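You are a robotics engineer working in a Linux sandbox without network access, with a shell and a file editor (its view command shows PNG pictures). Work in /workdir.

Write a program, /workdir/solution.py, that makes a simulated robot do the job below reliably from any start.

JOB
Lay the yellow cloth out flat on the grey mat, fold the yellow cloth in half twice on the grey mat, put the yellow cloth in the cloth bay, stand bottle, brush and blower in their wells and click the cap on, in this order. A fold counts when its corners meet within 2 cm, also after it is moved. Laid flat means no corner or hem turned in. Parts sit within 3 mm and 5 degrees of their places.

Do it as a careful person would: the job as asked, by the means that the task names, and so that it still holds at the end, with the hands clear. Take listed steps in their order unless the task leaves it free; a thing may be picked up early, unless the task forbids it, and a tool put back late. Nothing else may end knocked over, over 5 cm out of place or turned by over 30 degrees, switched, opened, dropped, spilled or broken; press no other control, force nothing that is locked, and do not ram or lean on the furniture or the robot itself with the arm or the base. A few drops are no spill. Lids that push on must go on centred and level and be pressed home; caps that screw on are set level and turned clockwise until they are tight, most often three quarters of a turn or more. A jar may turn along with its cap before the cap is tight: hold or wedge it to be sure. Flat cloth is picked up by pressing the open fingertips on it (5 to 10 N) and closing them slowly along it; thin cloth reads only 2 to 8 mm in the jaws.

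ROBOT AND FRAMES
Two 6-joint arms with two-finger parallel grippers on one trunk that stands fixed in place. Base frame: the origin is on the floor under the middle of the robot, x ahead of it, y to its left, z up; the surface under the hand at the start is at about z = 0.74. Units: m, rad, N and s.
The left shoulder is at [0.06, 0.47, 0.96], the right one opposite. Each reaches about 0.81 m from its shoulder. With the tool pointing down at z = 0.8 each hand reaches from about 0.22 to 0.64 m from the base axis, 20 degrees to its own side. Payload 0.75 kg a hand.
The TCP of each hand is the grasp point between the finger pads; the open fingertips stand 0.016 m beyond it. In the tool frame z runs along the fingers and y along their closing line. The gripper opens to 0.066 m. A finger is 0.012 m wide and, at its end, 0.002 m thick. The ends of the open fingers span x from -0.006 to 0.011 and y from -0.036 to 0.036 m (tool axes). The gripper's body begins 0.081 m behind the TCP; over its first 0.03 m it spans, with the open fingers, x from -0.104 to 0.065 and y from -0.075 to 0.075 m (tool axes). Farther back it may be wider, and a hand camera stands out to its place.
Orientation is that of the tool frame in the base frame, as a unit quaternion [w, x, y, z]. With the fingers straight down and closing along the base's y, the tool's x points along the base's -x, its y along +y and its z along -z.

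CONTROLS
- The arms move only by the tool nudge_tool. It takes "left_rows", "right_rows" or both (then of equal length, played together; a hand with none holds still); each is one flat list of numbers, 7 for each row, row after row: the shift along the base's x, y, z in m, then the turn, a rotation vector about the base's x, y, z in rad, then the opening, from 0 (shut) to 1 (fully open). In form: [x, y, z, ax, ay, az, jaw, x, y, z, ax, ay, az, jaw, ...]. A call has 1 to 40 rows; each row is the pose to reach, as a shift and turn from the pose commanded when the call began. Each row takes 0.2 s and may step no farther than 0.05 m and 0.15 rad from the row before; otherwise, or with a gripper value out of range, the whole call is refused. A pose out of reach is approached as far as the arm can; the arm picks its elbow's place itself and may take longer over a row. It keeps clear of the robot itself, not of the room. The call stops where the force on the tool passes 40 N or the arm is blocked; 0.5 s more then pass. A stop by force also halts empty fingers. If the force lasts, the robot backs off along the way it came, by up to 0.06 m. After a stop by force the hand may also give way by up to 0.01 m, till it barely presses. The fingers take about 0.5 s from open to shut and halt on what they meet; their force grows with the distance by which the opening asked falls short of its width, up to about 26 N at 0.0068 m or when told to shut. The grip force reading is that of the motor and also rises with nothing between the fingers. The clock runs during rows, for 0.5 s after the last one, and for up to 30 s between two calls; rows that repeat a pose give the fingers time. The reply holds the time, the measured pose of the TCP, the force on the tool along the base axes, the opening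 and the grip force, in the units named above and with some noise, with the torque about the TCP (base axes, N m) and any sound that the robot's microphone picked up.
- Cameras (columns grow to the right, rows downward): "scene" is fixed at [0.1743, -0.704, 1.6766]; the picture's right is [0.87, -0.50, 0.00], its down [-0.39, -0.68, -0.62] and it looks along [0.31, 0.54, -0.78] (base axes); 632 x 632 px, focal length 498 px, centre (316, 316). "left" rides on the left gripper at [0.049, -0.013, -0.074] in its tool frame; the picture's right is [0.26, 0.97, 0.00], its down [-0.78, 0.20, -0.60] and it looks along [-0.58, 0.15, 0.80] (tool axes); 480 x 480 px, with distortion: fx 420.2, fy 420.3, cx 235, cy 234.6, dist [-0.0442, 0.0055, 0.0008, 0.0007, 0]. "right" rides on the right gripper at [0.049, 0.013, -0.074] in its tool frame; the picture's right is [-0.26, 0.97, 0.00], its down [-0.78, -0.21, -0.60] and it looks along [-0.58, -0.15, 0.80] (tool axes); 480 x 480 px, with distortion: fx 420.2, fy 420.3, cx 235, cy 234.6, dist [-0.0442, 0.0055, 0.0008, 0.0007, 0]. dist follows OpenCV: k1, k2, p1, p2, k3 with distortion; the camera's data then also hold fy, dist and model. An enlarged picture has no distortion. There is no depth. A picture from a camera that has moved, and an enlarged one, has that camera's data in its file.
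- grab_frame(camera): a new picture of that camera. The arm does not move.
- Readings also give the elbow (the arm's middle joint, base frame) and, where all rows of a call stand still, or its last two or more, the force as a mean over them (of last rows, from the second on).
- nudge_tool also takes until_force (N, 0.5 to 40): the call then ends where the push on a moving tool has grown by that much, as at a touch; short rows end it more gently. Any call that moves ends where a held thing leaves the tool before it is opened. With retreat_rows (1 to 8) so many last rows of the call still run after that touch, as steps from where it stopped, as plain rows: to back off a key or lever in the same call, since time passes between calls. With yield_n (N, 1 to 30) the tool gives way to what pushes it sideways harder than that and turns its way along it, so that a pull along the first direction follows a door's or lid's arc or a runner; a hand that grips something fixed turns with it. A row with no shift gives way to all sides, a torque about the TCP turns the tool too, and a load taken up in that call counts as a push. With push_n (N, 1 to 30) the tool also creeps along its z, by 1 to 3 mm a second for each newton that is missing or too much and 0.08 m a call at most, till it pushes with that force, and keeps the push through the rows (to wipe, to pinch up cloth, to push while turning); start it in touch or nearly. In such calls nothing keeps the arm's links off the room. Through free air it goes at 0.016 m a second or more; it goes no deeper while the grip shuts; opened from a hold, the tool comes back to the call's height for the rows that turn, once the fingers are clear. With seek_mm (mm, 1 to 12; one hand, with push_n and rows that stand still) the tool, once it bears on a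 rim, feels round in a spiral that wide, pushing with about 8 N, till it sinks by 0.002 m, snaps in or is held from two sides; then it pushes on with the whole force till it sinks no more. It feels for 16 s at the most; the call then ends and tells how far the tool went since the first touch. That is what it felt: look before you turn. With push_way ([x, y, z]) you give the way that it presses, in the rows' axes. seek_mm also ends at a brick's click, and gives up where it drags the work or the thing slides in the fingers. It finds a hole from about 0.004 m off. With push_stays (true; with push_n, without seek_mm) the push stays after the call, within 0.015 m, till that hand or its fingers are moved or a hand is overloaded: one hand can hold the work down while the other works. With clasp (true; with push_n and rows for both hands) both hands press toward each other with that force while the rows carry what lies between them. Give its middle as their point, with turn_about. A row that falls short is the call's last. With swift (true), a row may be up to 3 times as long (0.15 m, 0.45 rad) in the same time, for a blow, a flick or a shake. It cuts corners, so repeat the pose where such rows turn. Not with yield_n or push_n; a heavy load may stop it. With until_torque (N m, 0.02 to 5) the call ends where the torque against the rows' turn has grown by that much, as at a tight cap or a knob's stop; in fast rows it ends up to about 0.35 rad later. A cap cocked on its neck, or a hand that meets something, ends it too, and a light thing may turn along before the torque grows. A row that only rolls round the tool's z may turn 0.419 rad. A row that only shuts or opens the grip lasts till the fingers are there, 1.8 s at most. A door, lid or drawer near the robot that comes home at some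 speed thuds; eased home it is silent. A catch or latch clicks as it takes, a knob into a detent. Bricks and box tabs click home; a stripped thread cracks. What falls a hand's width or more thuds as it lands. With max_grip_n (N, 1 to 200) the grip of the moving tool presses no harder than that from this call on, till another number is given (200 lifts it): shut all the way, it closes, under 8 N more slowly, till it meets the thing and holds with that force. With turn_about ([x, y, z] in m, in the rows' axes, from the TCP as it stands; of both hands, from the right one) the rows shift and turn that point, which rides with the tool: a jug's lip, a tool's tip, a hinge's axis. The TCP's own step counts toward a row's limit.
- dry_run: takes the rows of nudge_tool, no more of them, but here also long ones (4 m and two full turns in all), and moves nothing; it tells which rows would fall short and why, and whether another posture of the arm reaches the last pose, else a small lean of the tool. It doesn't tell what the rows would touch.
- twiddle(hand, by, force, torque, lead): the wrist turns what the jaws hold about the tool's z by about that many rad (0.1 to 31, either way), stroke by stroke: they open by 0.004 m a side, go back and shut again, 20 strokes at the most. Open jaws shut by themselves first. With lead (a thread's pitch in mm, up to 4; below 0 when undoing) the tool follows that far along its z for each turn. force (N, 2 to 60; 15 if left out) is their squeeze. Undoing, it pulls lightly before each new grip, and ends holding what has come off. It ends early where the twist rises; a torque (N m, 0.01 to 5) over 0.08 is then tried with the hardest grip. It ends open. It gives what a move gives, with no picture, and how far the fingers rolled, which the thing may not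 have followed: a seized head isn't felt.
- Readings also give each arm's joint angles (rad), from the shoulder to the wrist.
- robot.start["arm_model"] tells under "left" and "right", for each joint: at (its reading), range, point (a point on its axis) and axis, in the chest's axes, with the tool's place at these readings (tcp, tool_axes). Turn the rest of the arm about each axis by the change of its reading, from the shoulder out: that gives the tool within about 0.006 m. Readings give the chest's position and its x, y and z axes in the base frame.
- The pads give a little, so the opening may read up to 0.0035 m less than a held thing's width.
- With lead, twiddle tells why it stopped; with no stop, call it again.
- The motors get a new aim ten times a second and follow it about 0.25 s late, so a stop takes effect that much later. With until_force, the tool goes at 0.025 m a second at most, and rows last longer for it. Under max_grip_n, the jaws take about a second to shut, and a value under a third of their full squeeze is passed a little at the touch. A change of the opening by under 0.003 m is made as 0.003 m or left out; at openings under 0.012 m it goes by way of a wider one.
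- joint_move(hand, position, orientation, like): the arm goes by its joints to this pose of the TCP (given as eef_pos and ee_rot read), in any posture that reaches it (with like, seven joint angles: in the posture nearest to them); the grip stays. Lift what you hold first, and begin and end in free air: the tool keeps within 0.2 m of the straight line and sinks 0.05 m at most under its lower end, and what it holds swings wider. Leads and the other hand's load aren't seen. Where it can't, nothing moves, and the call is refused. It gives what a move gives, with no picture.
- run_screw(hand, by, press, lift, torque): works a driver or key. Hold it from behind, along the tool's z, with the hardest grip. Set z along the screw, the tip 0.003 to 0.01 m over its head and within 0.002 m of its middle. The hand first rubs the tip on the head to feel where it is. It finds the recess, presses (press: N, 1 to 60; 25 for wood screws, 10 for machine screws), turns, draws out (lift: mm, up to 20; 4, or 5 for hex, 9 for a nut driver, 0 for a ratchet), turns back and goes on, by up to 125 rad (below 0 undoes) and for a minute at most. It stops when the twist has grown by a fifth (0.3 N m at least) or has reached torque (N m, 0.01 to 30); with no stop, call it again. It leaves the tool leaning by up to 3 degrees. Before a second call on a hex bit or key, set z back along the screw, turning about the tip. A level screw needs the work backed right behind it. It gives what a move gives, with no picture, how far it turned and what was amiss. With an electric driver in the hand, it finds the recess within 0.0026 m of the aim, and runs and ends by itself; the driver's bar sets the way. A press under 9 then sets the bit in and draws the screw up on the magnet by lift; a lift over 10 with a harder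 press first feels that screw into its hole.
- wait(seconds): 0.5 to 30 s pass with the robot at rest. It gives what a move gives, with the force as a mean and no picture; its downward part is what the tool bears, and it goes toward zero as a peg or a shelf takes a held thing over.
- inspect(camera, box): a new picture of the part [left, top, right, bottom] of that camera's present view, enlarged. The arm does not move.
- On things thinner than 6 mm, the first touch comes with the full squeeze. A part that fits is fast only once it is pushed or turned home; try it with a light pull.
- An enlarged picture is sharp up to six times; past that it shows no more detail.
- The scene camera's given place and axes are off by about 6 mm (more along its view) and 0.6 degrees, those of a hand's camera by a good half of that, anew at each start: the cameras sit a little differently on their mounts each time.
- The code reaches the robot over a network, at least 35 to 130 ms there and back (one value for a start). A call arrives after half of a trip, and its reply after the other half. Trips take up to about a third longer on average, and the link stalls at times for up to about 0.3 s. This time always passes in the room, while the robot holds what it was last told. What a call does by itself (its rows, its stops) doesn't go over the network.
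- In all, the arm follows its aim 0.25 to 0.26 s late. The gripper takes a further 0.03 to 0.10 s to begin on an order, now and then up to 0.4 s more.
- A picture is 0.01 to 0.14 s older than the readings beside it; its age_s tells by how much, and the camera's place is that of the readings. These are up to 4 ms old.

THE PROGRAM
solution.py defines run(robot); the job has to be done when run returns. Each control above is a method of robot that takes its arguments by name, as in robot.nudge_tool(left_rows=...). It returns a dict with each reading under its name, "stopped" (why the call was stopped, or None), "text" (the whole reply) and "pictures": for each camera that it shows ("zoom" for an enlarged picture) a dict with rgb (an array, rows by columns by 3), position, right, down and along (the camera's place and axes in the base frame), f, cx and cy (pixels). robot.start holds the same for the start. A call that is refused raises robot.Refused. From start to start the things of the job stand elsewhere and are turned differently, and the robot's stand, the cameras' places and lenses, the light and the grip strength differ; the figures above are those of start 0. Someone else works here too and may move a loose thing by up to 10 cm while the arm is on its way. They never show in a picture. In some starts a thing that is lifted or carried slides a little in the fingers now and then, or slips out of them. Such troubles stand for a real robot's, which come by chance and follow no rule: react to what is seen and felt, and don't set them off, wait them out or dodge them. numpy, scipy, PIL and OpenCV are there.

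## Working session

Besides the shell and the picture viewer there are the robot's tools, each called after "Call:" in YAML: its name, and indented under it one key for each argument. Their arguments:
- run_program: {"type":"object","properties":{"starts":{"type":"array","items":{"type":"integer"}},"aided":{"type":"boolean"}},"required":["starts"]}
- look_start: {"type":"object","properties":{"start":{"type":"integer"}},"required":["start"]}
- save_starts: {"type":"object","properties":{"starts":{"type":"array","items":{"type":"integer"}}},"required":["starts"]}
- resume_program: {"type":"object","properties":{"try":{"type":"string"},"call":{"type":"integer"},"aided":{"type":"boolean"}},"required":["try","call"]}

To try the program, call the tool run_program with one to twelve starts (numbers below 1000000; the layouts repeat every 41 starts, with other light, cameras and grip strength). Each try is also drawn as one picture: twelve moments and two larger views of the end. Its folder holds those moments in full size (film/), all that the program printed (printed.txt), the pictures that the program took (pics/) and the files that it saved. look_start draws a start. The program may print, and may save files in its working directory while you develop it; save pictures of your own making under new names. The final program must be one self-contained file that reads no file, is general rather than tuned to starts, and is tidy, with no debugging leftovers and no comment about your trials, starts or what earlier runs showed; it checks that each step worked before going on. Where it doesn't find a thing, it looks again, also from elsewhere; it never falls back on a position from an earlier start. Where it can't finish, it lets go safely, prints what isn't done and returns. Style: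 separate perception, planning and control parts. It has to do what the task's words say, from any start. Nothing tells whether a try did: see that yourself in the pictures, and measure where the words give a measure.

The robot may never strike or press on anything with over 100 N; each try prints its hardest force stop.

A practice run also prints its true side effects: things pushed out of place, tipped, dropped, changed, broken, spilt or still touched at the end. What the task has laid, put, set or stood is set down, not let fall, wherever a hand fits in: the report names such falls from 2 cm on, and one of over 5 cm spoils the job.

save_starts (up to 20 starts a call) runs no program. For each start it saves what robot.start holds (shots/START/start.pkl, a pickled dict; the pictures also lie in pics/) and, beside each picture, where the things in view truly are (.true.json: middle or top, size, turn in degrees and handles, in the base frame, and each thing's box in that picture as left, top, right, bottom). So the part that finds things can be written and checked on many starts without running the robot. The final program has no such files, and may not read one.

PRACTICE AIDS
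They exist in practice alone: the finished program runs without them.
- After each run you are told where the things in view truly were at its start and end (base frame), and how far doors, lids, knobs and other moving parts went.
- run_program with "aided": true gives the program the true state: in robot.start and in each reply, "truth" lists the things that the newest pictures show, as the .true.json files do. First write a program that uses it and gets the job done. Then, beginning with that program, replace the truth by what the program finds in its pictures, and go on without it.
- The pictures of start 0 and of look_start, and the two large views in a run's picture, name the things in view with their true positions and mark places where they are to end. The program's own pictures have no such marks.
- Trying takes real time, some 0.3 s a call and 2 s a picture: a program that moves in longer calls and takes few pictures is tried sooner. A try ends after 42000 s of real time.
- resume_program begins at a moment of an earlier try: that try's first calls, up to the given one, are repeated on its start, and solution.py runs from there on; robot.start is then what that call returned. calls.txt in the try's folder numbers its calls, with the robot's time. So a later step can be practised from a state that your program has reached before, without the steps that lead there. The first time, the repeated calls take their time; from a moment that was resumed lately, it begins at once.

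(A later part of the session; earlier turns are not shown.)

View /tmp/s.png

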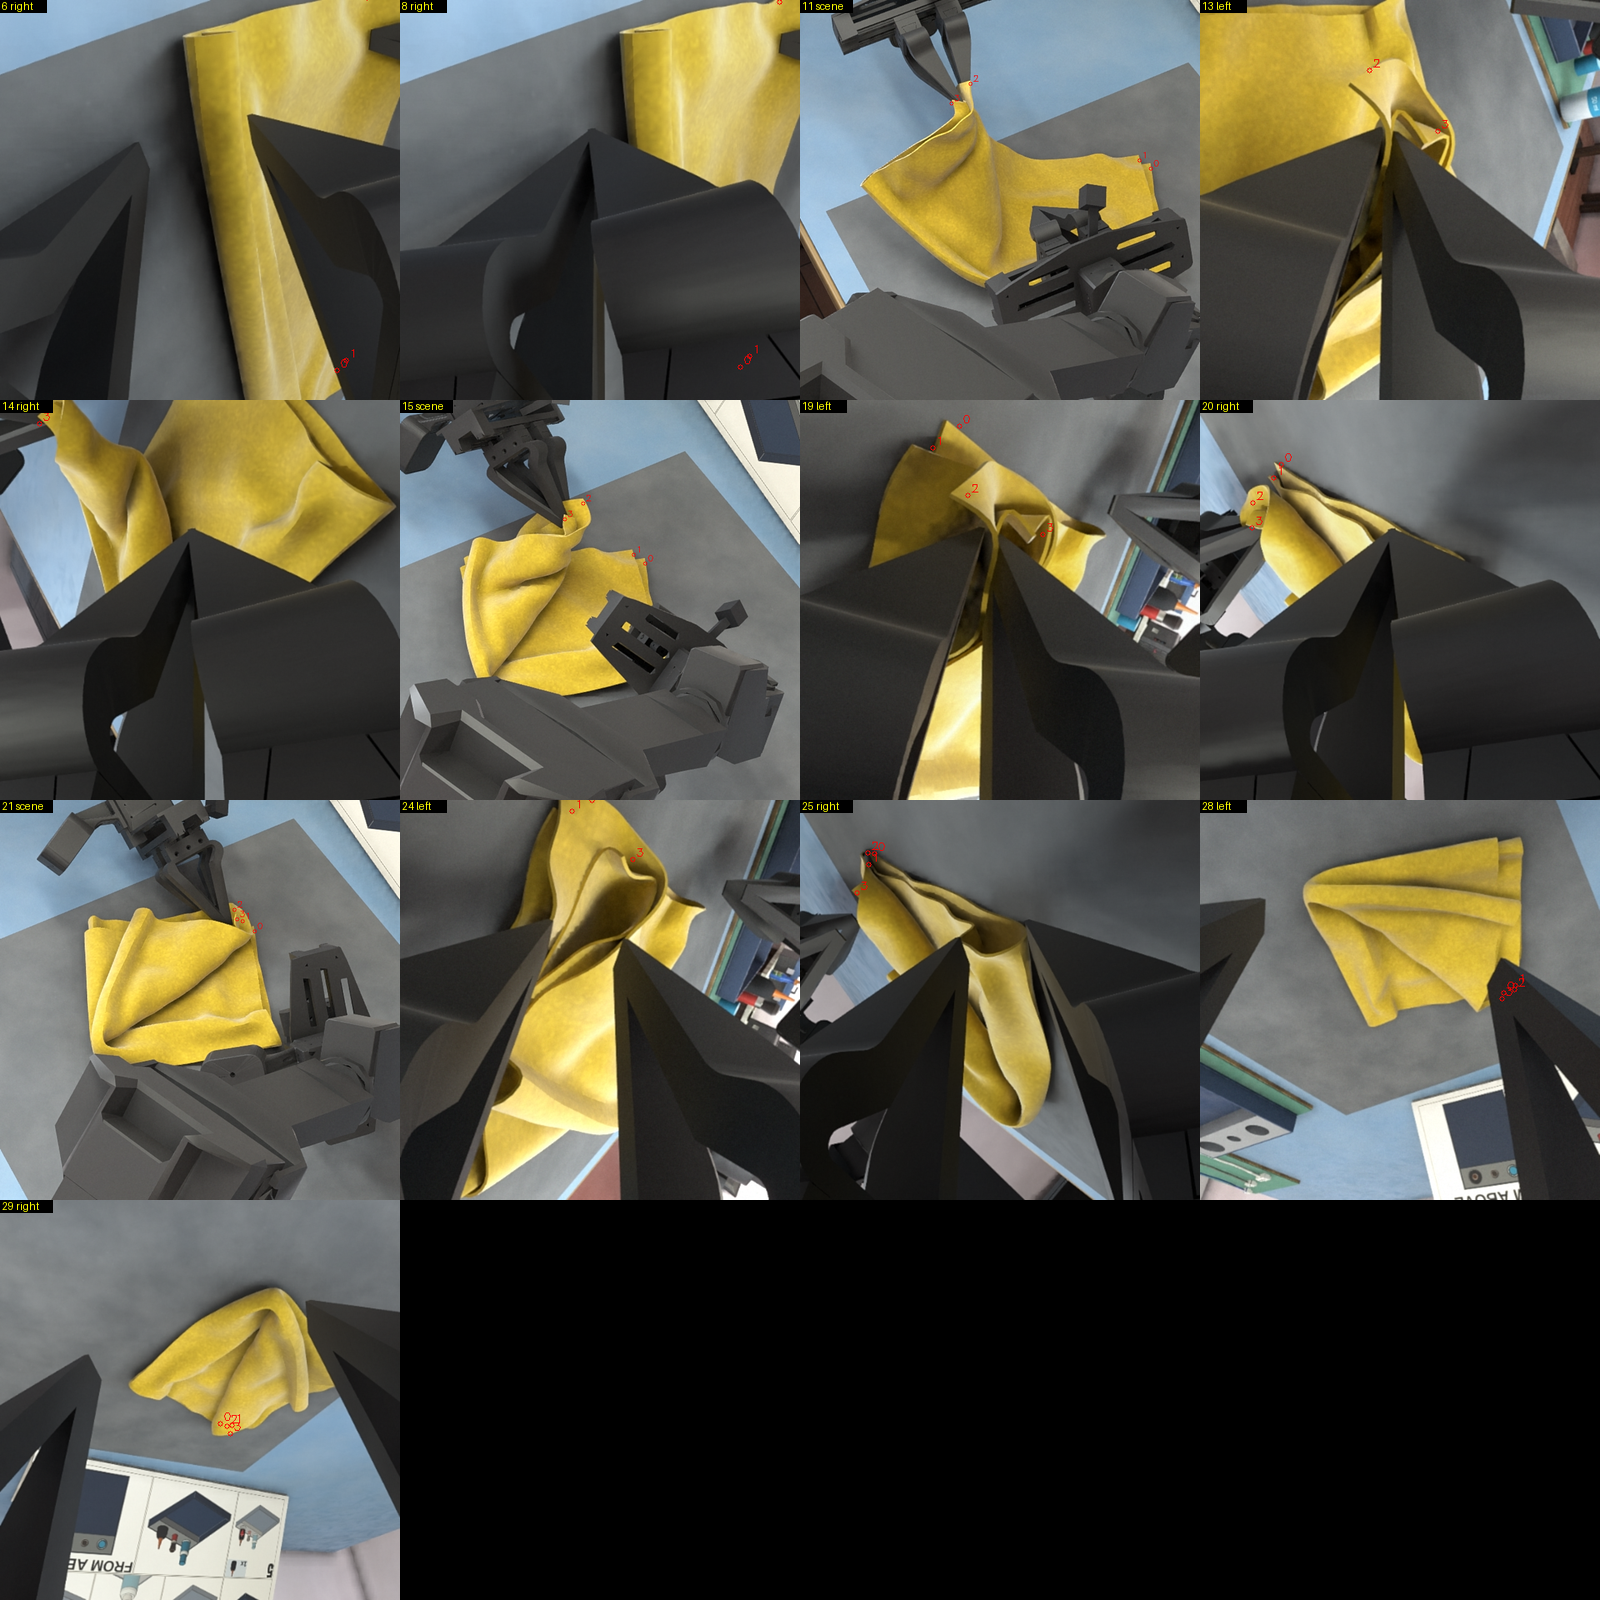

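```bash
cd /workdir; ls; wc -l src/* dev/*; ls queue; ls runs | tail -5
```

```text
dev
pics
queue
runs
shots
solution.py
src
start0
      45 src/a_head.py
     173 src/b_kin.py
     457 src/c_calib.py
     164 src/d_cloth.py
     151 src/k_plan.py
     233 src/l_plan_cloth.py
     206 src/m_control.py
     393 src/n_cloth.py
       0 dev/__pycache__
     103 dev/base.py
     480 dev/cal_16.pkl
     118 dev/cal_2.pkl
    1116 dev/cal_20.pkl
     494 dev/cal_24.pkl
     469 dev/cal_3.pkl
     275 dev/cal_38.pkl
     102 dev/cal_7.pkl
     217 dev/cal_9.pkl
      22 dev/corners.py
     116 dev/devrun.py
      92 dev/edges.py
     191 dev/exp.py
   14923 dev/fits.pkl
     117 dev/jobs.py
      21 dev/lib.py
    1560 dev/m1.png
   13430 dev/m2.png
      52 dev/mock.py
      16 dev/montage.py
       6 dev/pics.py
      14 dev/runner.py
      29 dev/sheet.py
      11 dev/shots.py
       5 dev/show.py
      17 dev/summ.py
      16 dev/t_c.py
      17 dev/t_cal.py
      23 dev/t_cloth.py
      19 dev/t_f1.py
       8 dev/t_f2.py
      12 dev/t_find.py
      57 dev/t_fing.py
      20 dev/t_fit.py
      43 dev/t_geo.py
      23 dev/t_kin.py
      46 dev/t_kin2.py
      28 dev/t_kin3.py
      19 dev/t_rel.py
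      23 dev/t_sag.py
      12 dev/t_sq.py
      19 dev/vis.py
   36203 total
2_a.py.taken
all.py
038_start2
039_start2
040_start2
041_start2
042_start2wc: dev/__pycache__: Is a directory
```

```bash
cd /workdir; cat src/a_head.py src/b_kin.py
```

```text
"""Pack the screen cleaning kit: spread and fold the cloth, stow it, stand the parts, click the cap on.

The file has five parts: the known shapes, kinematics, perception, planning, and control with the job itself.
All poses are true poses in a frame whose table top is z = TABLE; the arms' readings are mapped into it by a
calibration that the program makes from its own pictures.
"""
from copy import copy
from itertools import islice, permutations, product, tee

import cv2
import numpy as np
from scipy import ndimage
from scipy.optimize import least_squares
from scipy.spatial.transform import Rotation

HANDS = ("left", "right")
UP = np.array([0.0, 0.0, 1.0])

# ======================================================================================================
# Known shapes (m)
# ======================================================================================================
TABLE = 0.74
BOARD_TOP = 0.748
BAY_FLOOR = 0.752
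CASE_TOP = 0.776
MAT_HALF = 0.2
CLOTH_SIDE = 0.315
LEAFLET_HALF, LEAFLET_LEAN, LEAFLET_TOP = 0.21, 0.35, TABLE + 0.27
PLATFORM_FRONT, PLATFORM_TOP = 0.21, 0.835  # the robot's own platform
# In the case's frame the origin is the middle of the cloth bay and x points to the wells.
BOARD_BOX = (-0.176, 0.164, -0.13, 0.13)
CASE_BOX = (-0.102, 0.160, -0.103, 0.103)
BAY_HALF = 0.099
BLOCK_BOX = (0.099, 0.157, -0.1, 0.1)
WELLS = {"bottle": (0.128, 0.062, 0.0168), "brush": (0.128, 0.004, 0.0103), "blower": (0.128, -0.058, 0.0208)}

JAW_SPAN = 0.066
TIP = np.array([0.004, 0.0, 0.016])  # middle of the fingertips in the tool frame
# Outline of the open +y finger as its camera sees it: inner edge, tip, outer edge.
FINGER = np.array([[-0.0211, 0.0379, -0.0455], [-0.0002, 0.0323, 0.0143], [0.0094, 0.0323, 0.0143],
                   [0.0094, 0.0347, 0.0143], [0.0186, 0.0533, -0.0305]])


class Failed(Exception):
    """A step could not be done."""
# ======================================================================================================
# Geometry and kinematics
# ======================================================================================================
SHOULDER = {"left": np.array([0.06, 0.47, 0.96]), "right": np.array([0.06, -0.47, 0.96])}
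SIDE = {"left": -1.0, "right": 1.0}
UPPER_ARM = np.array([0.0595, 0.0, 0.3])
FOREARM = 0.3
WRIST_TO_TCP = 0.1997
JOINT_LOW = np.array([-2.9, -1.7, 0.33, -2.9, -1.75, -2.93])
JOINT_HIGH = np.array([2.9, 1.17, 2.95, 2.9, 2.13, 2.93])


def unit(v):
    v = np.asarray(v, float)
    return v / np.maximum(np.linalg.norm(v, axis=-1, keepdims=True), 1e-12)


def norm(v):
    return np.linalg.norm(v, axis=-1)


def at_height(xy, z):
    xy = np.asarray(xy, float)[..., :2]
    return np.concatenate([xy, np.broadcast_to(z, xy.shape[:-1])[..., None]], -1)


def bearing(v):
    return np.arctan2(v[1], v[0])


def heading(angle):
    return np.array([np.cos(angle), np.sin(angle), 0.0])


def wrap(angle, period=2 * np.pi):
    return (angle + period / 2) % period - period / 2


def rot_y(a):
    c, s = np.cos(a), np.sin(a)
    return np.array([[c, 0, s], [0, 1.0, 0], [-s, 0, c]])


def rot_z(a):
    c, s = np.cos(a), np.sin(a)
    return np.array([[c, -s, 0], [s, c, 0], [0, 0, 1.0]])


def rot_exp(v):
    return cv2.Rodrigues(np.asarray(v, float))[0]


def rot_log(r):
    return Rotation.from_matrix(r).as_rotvec()


class Pose:
    """A place p and a turn r (columns: the frame's axes)."""

    def __init__(self, p, r):
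        self.p, self.r = np.asarray(p, float), np.asarray(r, float)

    def __matmul__(self, other):
        return Pose(self.p + self.r @ other.p, self.r @ other.r)

    def __call__(self, points):
        return np.asarray(points) @ self.r.T + self.p

    def inv(self):
        return Pose(-self.p @ self.r, self.r.T)

    def shifted(self, by):
        return Pose(self.p + by, self.r)

    def towards(self, other, t):
        return Pose(self.p + t * (other.p - self.p), rot_exp(t * rot_log(other.r @ self.r.T)) @ self.r)

    def gap(self, other):
        """Distance and angle to another pose."""
        cosine = (np.trace(other.r @ self.r.T) - 1) / 2
        return norm(other.p - self.p), np.arccos(np.clip(cosine, -1, 1))


def camera_mount(hand):
    side = SIDE[hand]
    axes = np.array([[-0.256 * side, 0.9667, 0.0], [-0.7756, -0.2055 * side, -0.5968],
                     [-0.577, -0.1527 * side, 0.8024]]).T
    return Pose([0.0487, 0.0129 * side, -0.0737], Rotation.from_matrix(axes).as_matrix())


CAMERA_MOUNT = {hand: camera_mount(hand) for hand in HANDS}


def tool_turn(facing, tilt=0.0, roll=0.0):
    """Fingers down and closing across the bearing `facing`, then tilted that way and rolled."""
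    return rot_z(facing) @ rot_y(np.pi - tilt) @ rot_z(-roll)


def arm_frames(hand, q):
    """Joint axes, a point on each axis, and the tool's pose for the six joint angles q."""
    shoulder = SHOULDER[hand]
    waist = rot_z(q[0])
    upper = waist @ rot_y(q[1])
    elbow = shoulder + upper @ UPPER_ARM
    fore = upper @ rot_y(q[2])
    wrist = elbow + FOREARM * fore[:, 2]
    rolled = fore @ rot_z(q[3])
    tool = rolled @ rot_y(q[4]) @ rot_z(q[5])
    axes = np.array([UP, waist[:, 1], waist[:, 1], fore[:, 2], rolled[:, 1], tool[:, 2]])
    points = np.array([shoulder, shoulder, elbow, wrist, wrist, wrist])
    return axes, points, Pose(wrist + WRIST_TO_TCP * tool[:, 2], tool)


def forward(hand, q):
    return arm_frames(hand, q)[2]


def inverse(hand, pose, like=None):
    """The elbow-up joint angles for a tool pose, or None: those nearest to `like`, else those with the wrist bent down."""
    wrist = pose.p - WRIST_TO_TCP * pose.r[:, 2] - SHOULDER[hand]
    upper, crank = norm(UPPER_ARM), np.arctan2(UPPER_ARM[0], UPPER_ARM[2])
    cosine = (wrist @ wrist - upper ** 2 - FOREARM ** 2) / (2 * upper * FOREARM)
    if abs(cosine) > 1:
        return None
    bend = np.arccos(cosine)
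    lean = np.arctan2(np.hypot(*wrist[:2]), wrist[2]) - np.arctan2(FOREARM * np.sin(bend), upper + FOREARM * cosine)
    arm = [bearing(wrist), lean - crank, bend + crank]
    m = (rot_z(arm[0]) @ rot_y(lean + bend)).T @ pose.r
    options = [np.array(arm + [np.arctan2(s * m[1, 2], s * m[0, 2]), s * np.arccos(np.clip(m[2, 2], -1, 1)),
                               np.arctan2(s * m[2, 1], -s * m[2, 0])]) for s in (1, -1)]
    return options[0] if like is None else min(options, key=lambda q: np.abs(q - like).sum())


def within_limits(q):
    return q is not None and bool(np.all(q >= JOINT_LOW) and np.all(q <= JOINT_HIGH))


def servo_lead(hand, q):
    """How far each joint's aim must lead it: the sag under gravity, and the friction's half width."""
    axes, points, tool = arm_frames(hand, q)
    shoulder, elbow, wrist = points[0], points[2], points[3]
    masses = [(0.79, shoulder + 0.68 * (elbow - shoulder), 1), (0.73, elbow + 0.62 * (wrist - elbow), 2),
              (0.82, wrist + 0.096 * tool.r[:, 2], 4)]
    load = np.zeros(6)
    for mass, centre, last in masses:
        levers = (centre - points)[:last + 1]
        load[:last + 1] += 9.81 * mass * (axes[:last + 1, 1] * levers[:, 0] - axes[:last + 1, 0] * levers[:, 1])
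    sag = -1e-3 * np.array([0, 3.1, 1.5, 10.0, 5.0, 0]) * load
    friction = 1e-3 * (np.array([2.5, 7.0, 7.0, 4.5, 5.0, 4.5]) + np.array([0, 1.6, 0, 0, 0, 0]) * np.abs(load))
    return sag, friction


class ArmModel:
    """One arm with the errors of its readings: base shift and turn, joint zeros, camera shift and turn."""
    PRIOR = np.array([0.005] * 3 + [0.008] * 3 + [0.04, 0.015, 0.015, 0.08, 0.03, 0.05] + [0.0035] * 3 + [0.004] * 3)

    def __init__(self, hand, errors):
        self.hand = hand
        turn = rot_exp(errors[3:6])
        self.base = Pose(SHOULDER[hand] + errors[:3] - turn @ SHOULDER[hand], turn)
        self.zeros = errors[6:12]
        self.mount = Pose(CAMERA_MOUNT[hand].p + errors[12:15], CAMERA_MOUNT[hand].r @ rot_exp(errors[15:18]))

    def tool(self, q):
        return self.base @ forward(self.hand, q + self.zeros)

    def true_tool(self, q, read):
        return self.tool(q) @ forward(self.hand, q).inv() @ read

    def joints(self, pose, like=None):
        """The joint readings at which the tool truly has this pose, or None if it is out of reach."""
        q = inverse(self.hand, self.base.inv() @ pose, like)
        return q - self.zeros if q is not None and within_limits(q - self.zeros) else None
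```

```bash
cd /workdir; cat src/k_plan.py src/m_control.py
```

```text
# ======================================================================================================
# Planning: the room and paths through it
# ======================================================================================================
ARM_GAP = 0.03
LEAST_WRIST_BEND = 0.3  # nearer to straight, the wrist would have to spin
LEVEL = np.zeros(3)
AHEAD, LEFTWARD = heading(0), heading(np.pi / 2)


def box_distance(points, box, top):
    x0, x1, y0, y1 = box
    beyond = np.column_stack([np.maximum(x0 - points[:, 0], points[:, 0] - x1),
                              np.maximum(y0 - points[:, 1], points[:, 1] - y1), points[:, 2] - top])
    return norm(np.maximum(beyond, 0)) + np.minimum(beyond.max(1), 0)


def finger_points(opening):
    """Points on the edges of both fingers, in the tool frame."""
    tip = np.array([[-0.001, 0, 0.0155], [0.010, 0, 0.0155], [0.010, 0.003, 0.0155], [-0.001, 0.003, 0.0155]])
    root = np.array([[-0.022, 0.005, -0.046], [0.022, 0.005, -0.046], [0.022, 0.027, -0.046], [-0.022, 0.027, -0.046]])
    edges = np.linspace(tip, root, 7)
    points = np.vstack([edges.reshape(-1, 3), (edges[:, 2] + edges[:, 3]) / 2]) + [0, opening / 2, 0]
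    return np.vstack([points, points * [1, -1, 1]])


class Room:
    """What the arms must keep clear of: the table, the platform, the case, the leaflet and the loose parts."""

    def __init__(self, calibration):
        self.calibration = calibration
        self.parts = {}
        self.leaflet, self.leaflet_half = calibration.mat @ Pose([MAT_HALF - 0.075, 0, 0], np.eye(3)), 0.36

    def distance(self, points, skip=()):
        """How far points are from all but the table."""
        in_case, (x, y, z) = self.calibration.case.inv()(points), self.leaflet.inv()(points).T
        before = (z - TABLE) * np.sin(LEAFLET_LEAN) - x * np.cos(LEAFLET_LEAN)
        gaps = [np.maximum(before, np.maximum(z - LEAFLET_TOP, np.abs(y) - self.leaflet_half))]
        if "case" not in skip:
            to_wall = BAY_HALF - np.abs(in_case[:, :2]).max(1)
            outside = np.minimum(box_distance(in_case, CASE_BOX, CASE_TOP), box_distance(in_case, BOARD_BOX, BOARD_TOP))
            gaps.append(np.where(to_wall > 0, np.hypot(to_wall, np.maximum(z - CASE_TOP, 0)), outside))
        gaps += [part.distance(points) for name, part in self.parts.items() if name not in skip]
        return np.min(gaps, 0)

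    def clearance(self, hand, q, opening=JAW_SPAN, skip=(), load=None):
        """The arm's least gap to the room; its fingers may touch the table. `load`: balls in the tool frame."""
        arm = self.calibration.arm[hand]
        tool = arm.tool(q)
        centres, radii = (column[FINGER_BALLS:-10] for column in robot_balls(arm, q))
        gaps = [np.minimum(self.distance(centres, skip), centres[:, 2] - TABLE) - radii,
                box_distance(centres, (-1, PLATFORM_FRONT - 0.03, -1, 1), PLATFORM_TOP) - radii,
                self.distance(tool(finger_points(opening)), skip)]
        if load is not None:
            gaps.append(self.distance(tool(load[:, :3]), skip) - load[:, 3])
        return min(gap.min() for gap in gaps)

    def arms_apart(self, joints):
        (a, a_radii), (b, b_radii) = (robot_balls(self.calibration.arm[hand], joints[hand]) for hand in HANDS)
        return (norm(a[:, None] - b[None]) - a_radii[:, None] - b_radii[None]).min()

    def admits(self, hand, pose, opening, margin=0.01, joints=None, **options):
        """The joint readings for a pose that is well within reach and clear, also of the other arm's `joints`."""
        arm = self.calibration.arm[hand]
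        q = arm.joints(pose)
        farther = pose.shifted(0.016 * unit(at_height(pose.p - SHOULDER[hand], 0)))
        if q is None or q[4] < LEAST_WRIST_BEND or arm.joints(farther) is None:
            return None
        if joints is not None and self.arms_apart({**joints, hand: q}) < ARM_GAP:
            return None
        return q if self.clearance(hand, q, opening, **options) >= margin else None


def straight_path(arm, q, poses, counts=None):
    """Joint readings that take the tool from q along straight lines through the poses, or None."""
    path, last = [q], arm.tool(q)
    for k, pose in enumerate(poses):
        count = counts[k] if counts else steps_between(last, pose)
        for t in np.arange(1, count + 1) / count:
            q = arm.joints(last.towards(pose, t), path[-1])
            if q is None or np.abs(q - path[-1]).max() > 0.6:
                return None
            path.append(q)
        last = pose


def steps_between(a, b):
    shift, turn = a.gap(b)
    return int(max(shift / 0.015, turn / 0.06)) + 1


def joint_path(q, goal):
    return np.linspace(q, goal, int(np.abs(goal - q).max() / 0.04) + 2)


def stretch_paths(paths):
    """Resample the hands' paths to one length."""
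    count = max(len(path) for path in paths.values())
    return {hand: resample(path, np.linspace(0, len(path) - 1, count)) for hand, path in paths.items()}


def resample(path, places):
    return np.column_stack([np.interp(places, np.arange(len(path)), column) for column in np.transpose(path)])


def free_paths(room, hand, q, goal, opening, load=None):
    """Paths from q to the goal's joints that keep clear of the room, the shortest first."""
    arm = room.calibration.arm[hand]
    ends = [room.clearance(hand, end, opening, load=load) for end in (q, goal)]
    low = min(arm.tool(end).p[2] for end in (q, goal))
    for height in (0.0, 0.87, 0.93, 1.0, 1.07, 1.14):
        legs = []
        for end in (q, goal):
            pose = arm.tool(end)
            inward = unit(at_height(SHOULDER[hand] - pose.p, 0)) * max(0, height - pose.p[2])
            options = (straight_path(arm, end, [Pose(at_height(pose.p + share * inward, max(pose.p[2], height)), pose.r)])
                       for share in (0, 0.3, 0.7))
            legs.append(next((leg for leg in options if leg is not None), None))
        if legs[0] is None or legs[1] is None:
            continue
        across = joint_path(legs[0][-1], legs[1][-1])
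        tight = [(legs[0], min(ends[0], 0.02) - 0.004), (across, min(*ends, 0.035) - 0.003),
                 (legs[1], min(ends[1], 0.02) - 0.004)]
        if (all(room.clearance(hand, step, opening, load=load) >= margin for leg, margin in tight for step in leg)
                and all(arm.tool(step).p[2] >= max(min(low, 0.9) - 0.01, 0.83) for step in across)):
            yield np.vstack([legs[0], across[1:], legs[1][-2::-1]])


def looking_pose(hand, target, turn, distance):
    """The tool pose with this turn whose camera has the target in the free middle of its picture."""
    mount = CAMERA_MOUNT[hand]
    sight = turn @ mount.r @ unit([-0.03 * SIDE[hand], -0.14, 1])
    return Pose(target - distance * sight - turn @ mount.p, turn)


def plan_view(room, hand, target, distance, joints=None, swing=0.0, tilt=-0.3, roll=0.0, load=None):
    """Joint readings from which the hand's camera sees the target, as nearly as asked as the arm can; or None."""
    options = sorted(((abs(more) + 0.6 * abs(turn) + 5 * nearer, more, turn, nearer) for nearer in (0, 0.06, 0.12)
                      for more in (0, -0.15, 0.15, 0.3, 0.45, 0.6, 0.8, 1.0) for turn in (0, 0.4, -0.4, 0.9, -0.9)))
    for _, more, turn, nearer in options:
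        facing = bearing(target - SHOULDER[hand]) + swing + turn
        pose = looking_pose(hand, target, tool_turn(facing, tilt + more, roll), max(distance - nearer, 0.17))
        q = room.admits(hand, pose, JAW_SPAN, 0.035, joints, load=load)
        if q is not None and pose.p[2] > TABLE + 0.06:
            return q
    return None


def resting_joints(room, hand):
    return room.calibration.arm[hand].joints(Pose([0.36, -0.42 * SIDE[hand], 1.07], tool_turn(0.0)))
# ======================================================================================================
# Control: moving the arms and taking pictures
# ======================================================================================================
class Rig:
    """The robot. It follows paths of joint readings, with each joint's aim led by its sag and friction."""
    ROW_TIME, ROW_SHIFT, ROW_TURN, CALL_ROWS = 0.2, 0.048, 0.145, 40

    def __init__(self, robot):
        self.robot = robot
        self.calibration = self.room = None
        self.slack = {hand: np.zeros(6) for hand in HANDS}  # where each aim lies within its joint's friction, -1 to 1
        self.press = {hand: np.zeros(6) for hand in HANDS}  # how far each aim lies beyond that, against a touch
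        self.load = {hand: None for hand in HANDS}
        self.read(robot.start)
        self.jaw = {hand: float(np.clip(self.opening[hand] / JAW_SPAN, 0, 1)) for hand in HANDS}

    def read(self, reply):
        self.reply = reply
        self.joints = {hand: np.array(reply[hand + "_joint angles"])[[0, 1, 3, 4, 5, 6]]
                       * [SIDE[hand], 1, 1, SIDE[hand], 1, SIDE[hand]] for hand in HANDS}
        self.opening = {hand: reply[hand + "_opening"] for hand in HANDS}
        self.force = {hand: np.array(reply.get(hand + "_mean force", reply[hand + "_wrist_force"])) for hand in HANDS}

    def arm(self, hand):
        return self.calibration.arm[hand] if self.calibration else ArmModel(hand, np.zeros(18))

    def tool(self, hand):
        return self.arm(hand).tool(self.joints[hand])

    def tip(self, hand):
        return self.tool(hand)(TIP)

    def view(self, camera, picture):
        view = View(camera, picture, self.joints, self.opening)
        if self.calibration:
            view.pose = self.calibration.camera_pose(view)
        return view

    def look(self, camera, box=None):
        if box is None:
            reply = self.robot.grab_frame(camera=camera)
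        else:
            reply = self.robot.inspect(camera=camera, box=[int(round(edge)) for edge in box])
        return self.view(camera, next(iter(reply["pictures"].values())))

    def wait(self, seconds):
        self.read(self.robot.wait(seconds=seconds))

    def aim(self, hand, q):
        sag, friction = servo_lead(hand, q)
        return q + sag + 0.9 * friction * self.slack[hand]

    def timed(self, paths, speed):
        """The paths at one point a row, eased in and out."""
        costs = []
        for hand, path in paths.items():
            poses = [forward(hand, q) for q in path]
            gaps = np.array([a.gap(b) for a, b in zip(poses, poses[1:])])
            costs += [gaps[:, 0] / speed, gaps[:, 1] / min(0.65, 8 * speed), np.abs(np.diff(path, axis=0)).max(1) / 0.9]
        clock = np.r_[0, np.cumsum(np.max(costs, 0) / self.ROW_TIME + 1e-6)]
        ramp = 2.5 if speed > 0.06 else 1.0
        for count in range(1, 2000):
            pace = np.minimum(1, np.minimum(np.arange(count) + 1, count - np.arange(count)) / ramp)
            if pace.sum() >= clock[-1]:
                break
        places = np.interp(np.cumsum(pace) / pace.sum() * clock[-1], clock, np.arange(len(clock)))
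        return {hand: resample(path, places) for hand, path in paths.items()}

    def play(self, tracks, jaws=None, **options):
        """Send the hands through joint readings, one a row. `jaws`: an opening for each row, by hand."""
        count = len(next(iter(tracks.values())))
        aims = {}
        for hand, track in tracks.items():
            last = self.joints[hand]
            aims[hand] = [np.r_[self.aim(hand, last) + self.press[hand], self.jaw[hand]]]
            for q, jaw in zip(track, (jaws or {}).get(hand, [self.jaw[hand]] * count)):
                self.slack[hand] = np.clip(self.slack[hand] + (q - last) / 0.0012, -1, 1)
                aims[hand].append(np.r_[self.aim(hand, q), jaw])
                last = q
            self.press[hand] = np.zeros(6)
        places = [0.0]
        for k in range(count):
            gaps = np.array([forward(hand, rows[k]).gap(forward(hand, rows[k + 1])) for hand, rows in aims.items()])
            pieces = int((gaps / [self.ROW_SHIFT, self.ROW_TURN]).max()) + 1
            places += list(k + np.arange(1, pieces + 1) / pieces)
        aims = {hand: resample(rows, places) for hand, rows in aims.items()}
        for first in range(0, len(places) - 1, self.CALL_ROWS):
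            rows = {}
            for hand, part in aims.items():
                origin = forward(hand, part[first])
                rows[hand] = [(pose.p - origin.p, rot_log(pose.r @ origin.r.T), row[6])
                              for row in part[first + 1:first + 1 + self.CALL_ROWS] for pose in [forward(hand, row)]]
            if self.send(rows, **options):
                break
        return self.reply["stopped"]

    def send(self, rows, **options):
        """One call with rows of (shift, turn, opening) by hand. Gives why it was stopped, or None."""
        flat = {hand + "_rows": [float(v) for shift, turn, jaw in part for v in (*shift, *turn, np.clip(jaw, 0, 1))]
                for hand, part in rows.items()}
        self.read(self.robot.nudge_tool(**flat, **options))
        for hand, part in rows.items():
            self.jaw[hand] = float(part[-1][2])
        return self.reply["stopped"]

    def follow(self, paths, speed=0.2, hold=0, jaws=None, **options):
        """Follow paths together; `jaws` are openings taken up on the way."""
        tracks = {hand: np.vstack([track] + [track[-1]] * hold) for hand, track in self.timed(stretch_paths(paths), speed).items()}
        rows = {hand: [jaw] * len(tracks[hand]) for hand, jaw in (jaws or {}).items()}
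        return self.play(tracks, rows, **options)

    def glide(self, poses, speed=0.15, **options):
        """Move along straight lines. `poses`: for each hand a list of the same length."""
        last, counts = {hand: self.tool(hand) for hand in poses}, []
        for stage in zip(*poses.values()):
            counts.append(max(steps_between(last[hand], pose) for hand, pose in zip(poses, stage)))
            last = dict(zip(poses, stage))
        paths = {hand: straight_path(self.arm(hand), self.joints[hand], way, counts) for hand, way in poses.items()}
        if any(path is None for path in paths.values()):
            raise Failed("a pose is out of reach")
        return self.follow(paths, speed, **options)

    def shift(self, shifts, speed, jaws=None):
        """Shift each hand by the first of its shifts that it can reach; failing that, as far as the arm gets."""
        poses = {hand: next(([pose] for by in options for pose in [self.tool(hand).shifted(by)]
                             if straight_path(self.arm(hand), self.joints[hand], [pose]) is not None), None)
                 for hand, options in shifts.items()}
        try:
            if None not in poses.values():
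                return self.glide(poses, speed, jaws=jaws)
        except Failed:
            pass
        return self.send({hand: [(t * options[0], LEVEL, (jaws or self.jaw)[hand]) for t in np.linspace(0.2, 1, 5)]
                          for hand, options in shifts.items()})

    def withdraw(self, hands, by=0.055):
        """Draw the hands back along their fingers, and towards their shoulders if reach demands it."""
        self.shift({hand: [by * (share * unit(at_height(SHOULDER[hand] - tool.p, 0)) - tool.r[:, 2]) for share in np.arange(0, 1.6, 0.2)]
                    for hand in hands for tool in [self.tool(hand)]}, 0.08)

    def route(self, goals):
        """Stages of paths to the goals: both hands at once if they pass each other, else one after the other."""
        choices = [tee(free_paths(self.room, hand, self.joints[hand], goal, self.opening[hand], self.load[hand]), 1)[0]
                   for hand, goal in goals.items()]
        least = min(0.02, self.room.arms_apart(self.joints) - 0.003, self.room.arms_apart({**self.joints, **goals}) - 0.003)
        for count in (1, None):
            for paths in product(*(islice(copy(choice), count) for choice in choices)):
                paths = dict(zip(goals, paths))
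                for groups in ([list(goals)], [[hand] for hand in goals], [[hand] for hand in reversed(goals)]):
                    joints, stages, gap = dict(self.joints), [], np.inf
                    for group in groups:
                        stages.append(stretch_paths({hand: paths[hand] for hand in group}))
                        for step in zip(*stages[-1].values()):
                            joints.update(zip(group, step))
                            gap = min(gap, self.room.arms_apart(joints))
                    if gap >= least:
                        return stages
        return None

    def travel(self, goals, speed=0.22, jaws=None, **options):
        """Go to joint readings by a free way, if need be by way of the resting poses."""
        if not goals:
            return
        stages = self.route(goals)
        for hand in goals:
            detour = None if stages else self.route({hand: resting_joints(self.room, hand)})
            if detour:
                self.follow(detour[0], speed)
                stages = self.route(goals)
        if not stages:
            raise Failed("the arms have no free way")
        for stage in stages:
            if self.follow(stage, speed, jaws={hand: jaw for hand, jaw in (jaws or {}).items() if hand in stage}, **options):
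                raise Failed("an arm was stopped on its way: " + self.reply["stopped"])

    def settle(self, poses, within=0.001, tries=4):
        """Correct the hands' poses in free air until they are there."""
        for _ in range(tries):
            goals = {hand: self.arm(hand).joints(pose, self.joints[hand]) for hand, pose in poses.items()
                     if np.dot(self.tool(hand).gap(pose), [1, 0.06]) > within}
            goals = {hand: np.array([q, q]) for hand, q in goals.items() if q is not None}
            if not goals:
                break
            self.play(goals)

    def grip(self, jaws, rows=1, **options):
        """Bring the jaws to these openings, evenly over so many rows, with the arms still."""
        return self.send({hand: [(np.zeros(3), np.zeros(3), value) for value in np.linspace(self.jaw[hand], jaw, rows + 1)[1:]]
                          for hand, jaw in jaws.items()}, **options)

    def sight(self, targets, distance, **how):
        """Pictures of a target from each named hand. They also improve the calibration."""
        goals = {}
        for hand, target in targets.items():
            others = {**self.joints, **goals} if goals or len(targets) == 1 else None
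            goal = plan_view(self.room, hand, target, distance, others, load=self.load[hand], **how)
            if goal is not None:
                goals[hand] = goal
        self.travel(goals, hold=1, jaws={hand: 1.0 for hand in goals if self.load[hand] is None})
        views = [self.look(hand) for hand in goals]
        for view in views:
            self.calibration.add(view)
        return views

    def rest(self, *hands):
        self.travel({hand: resting_joints(self.room, hand) for hand in hands})
```

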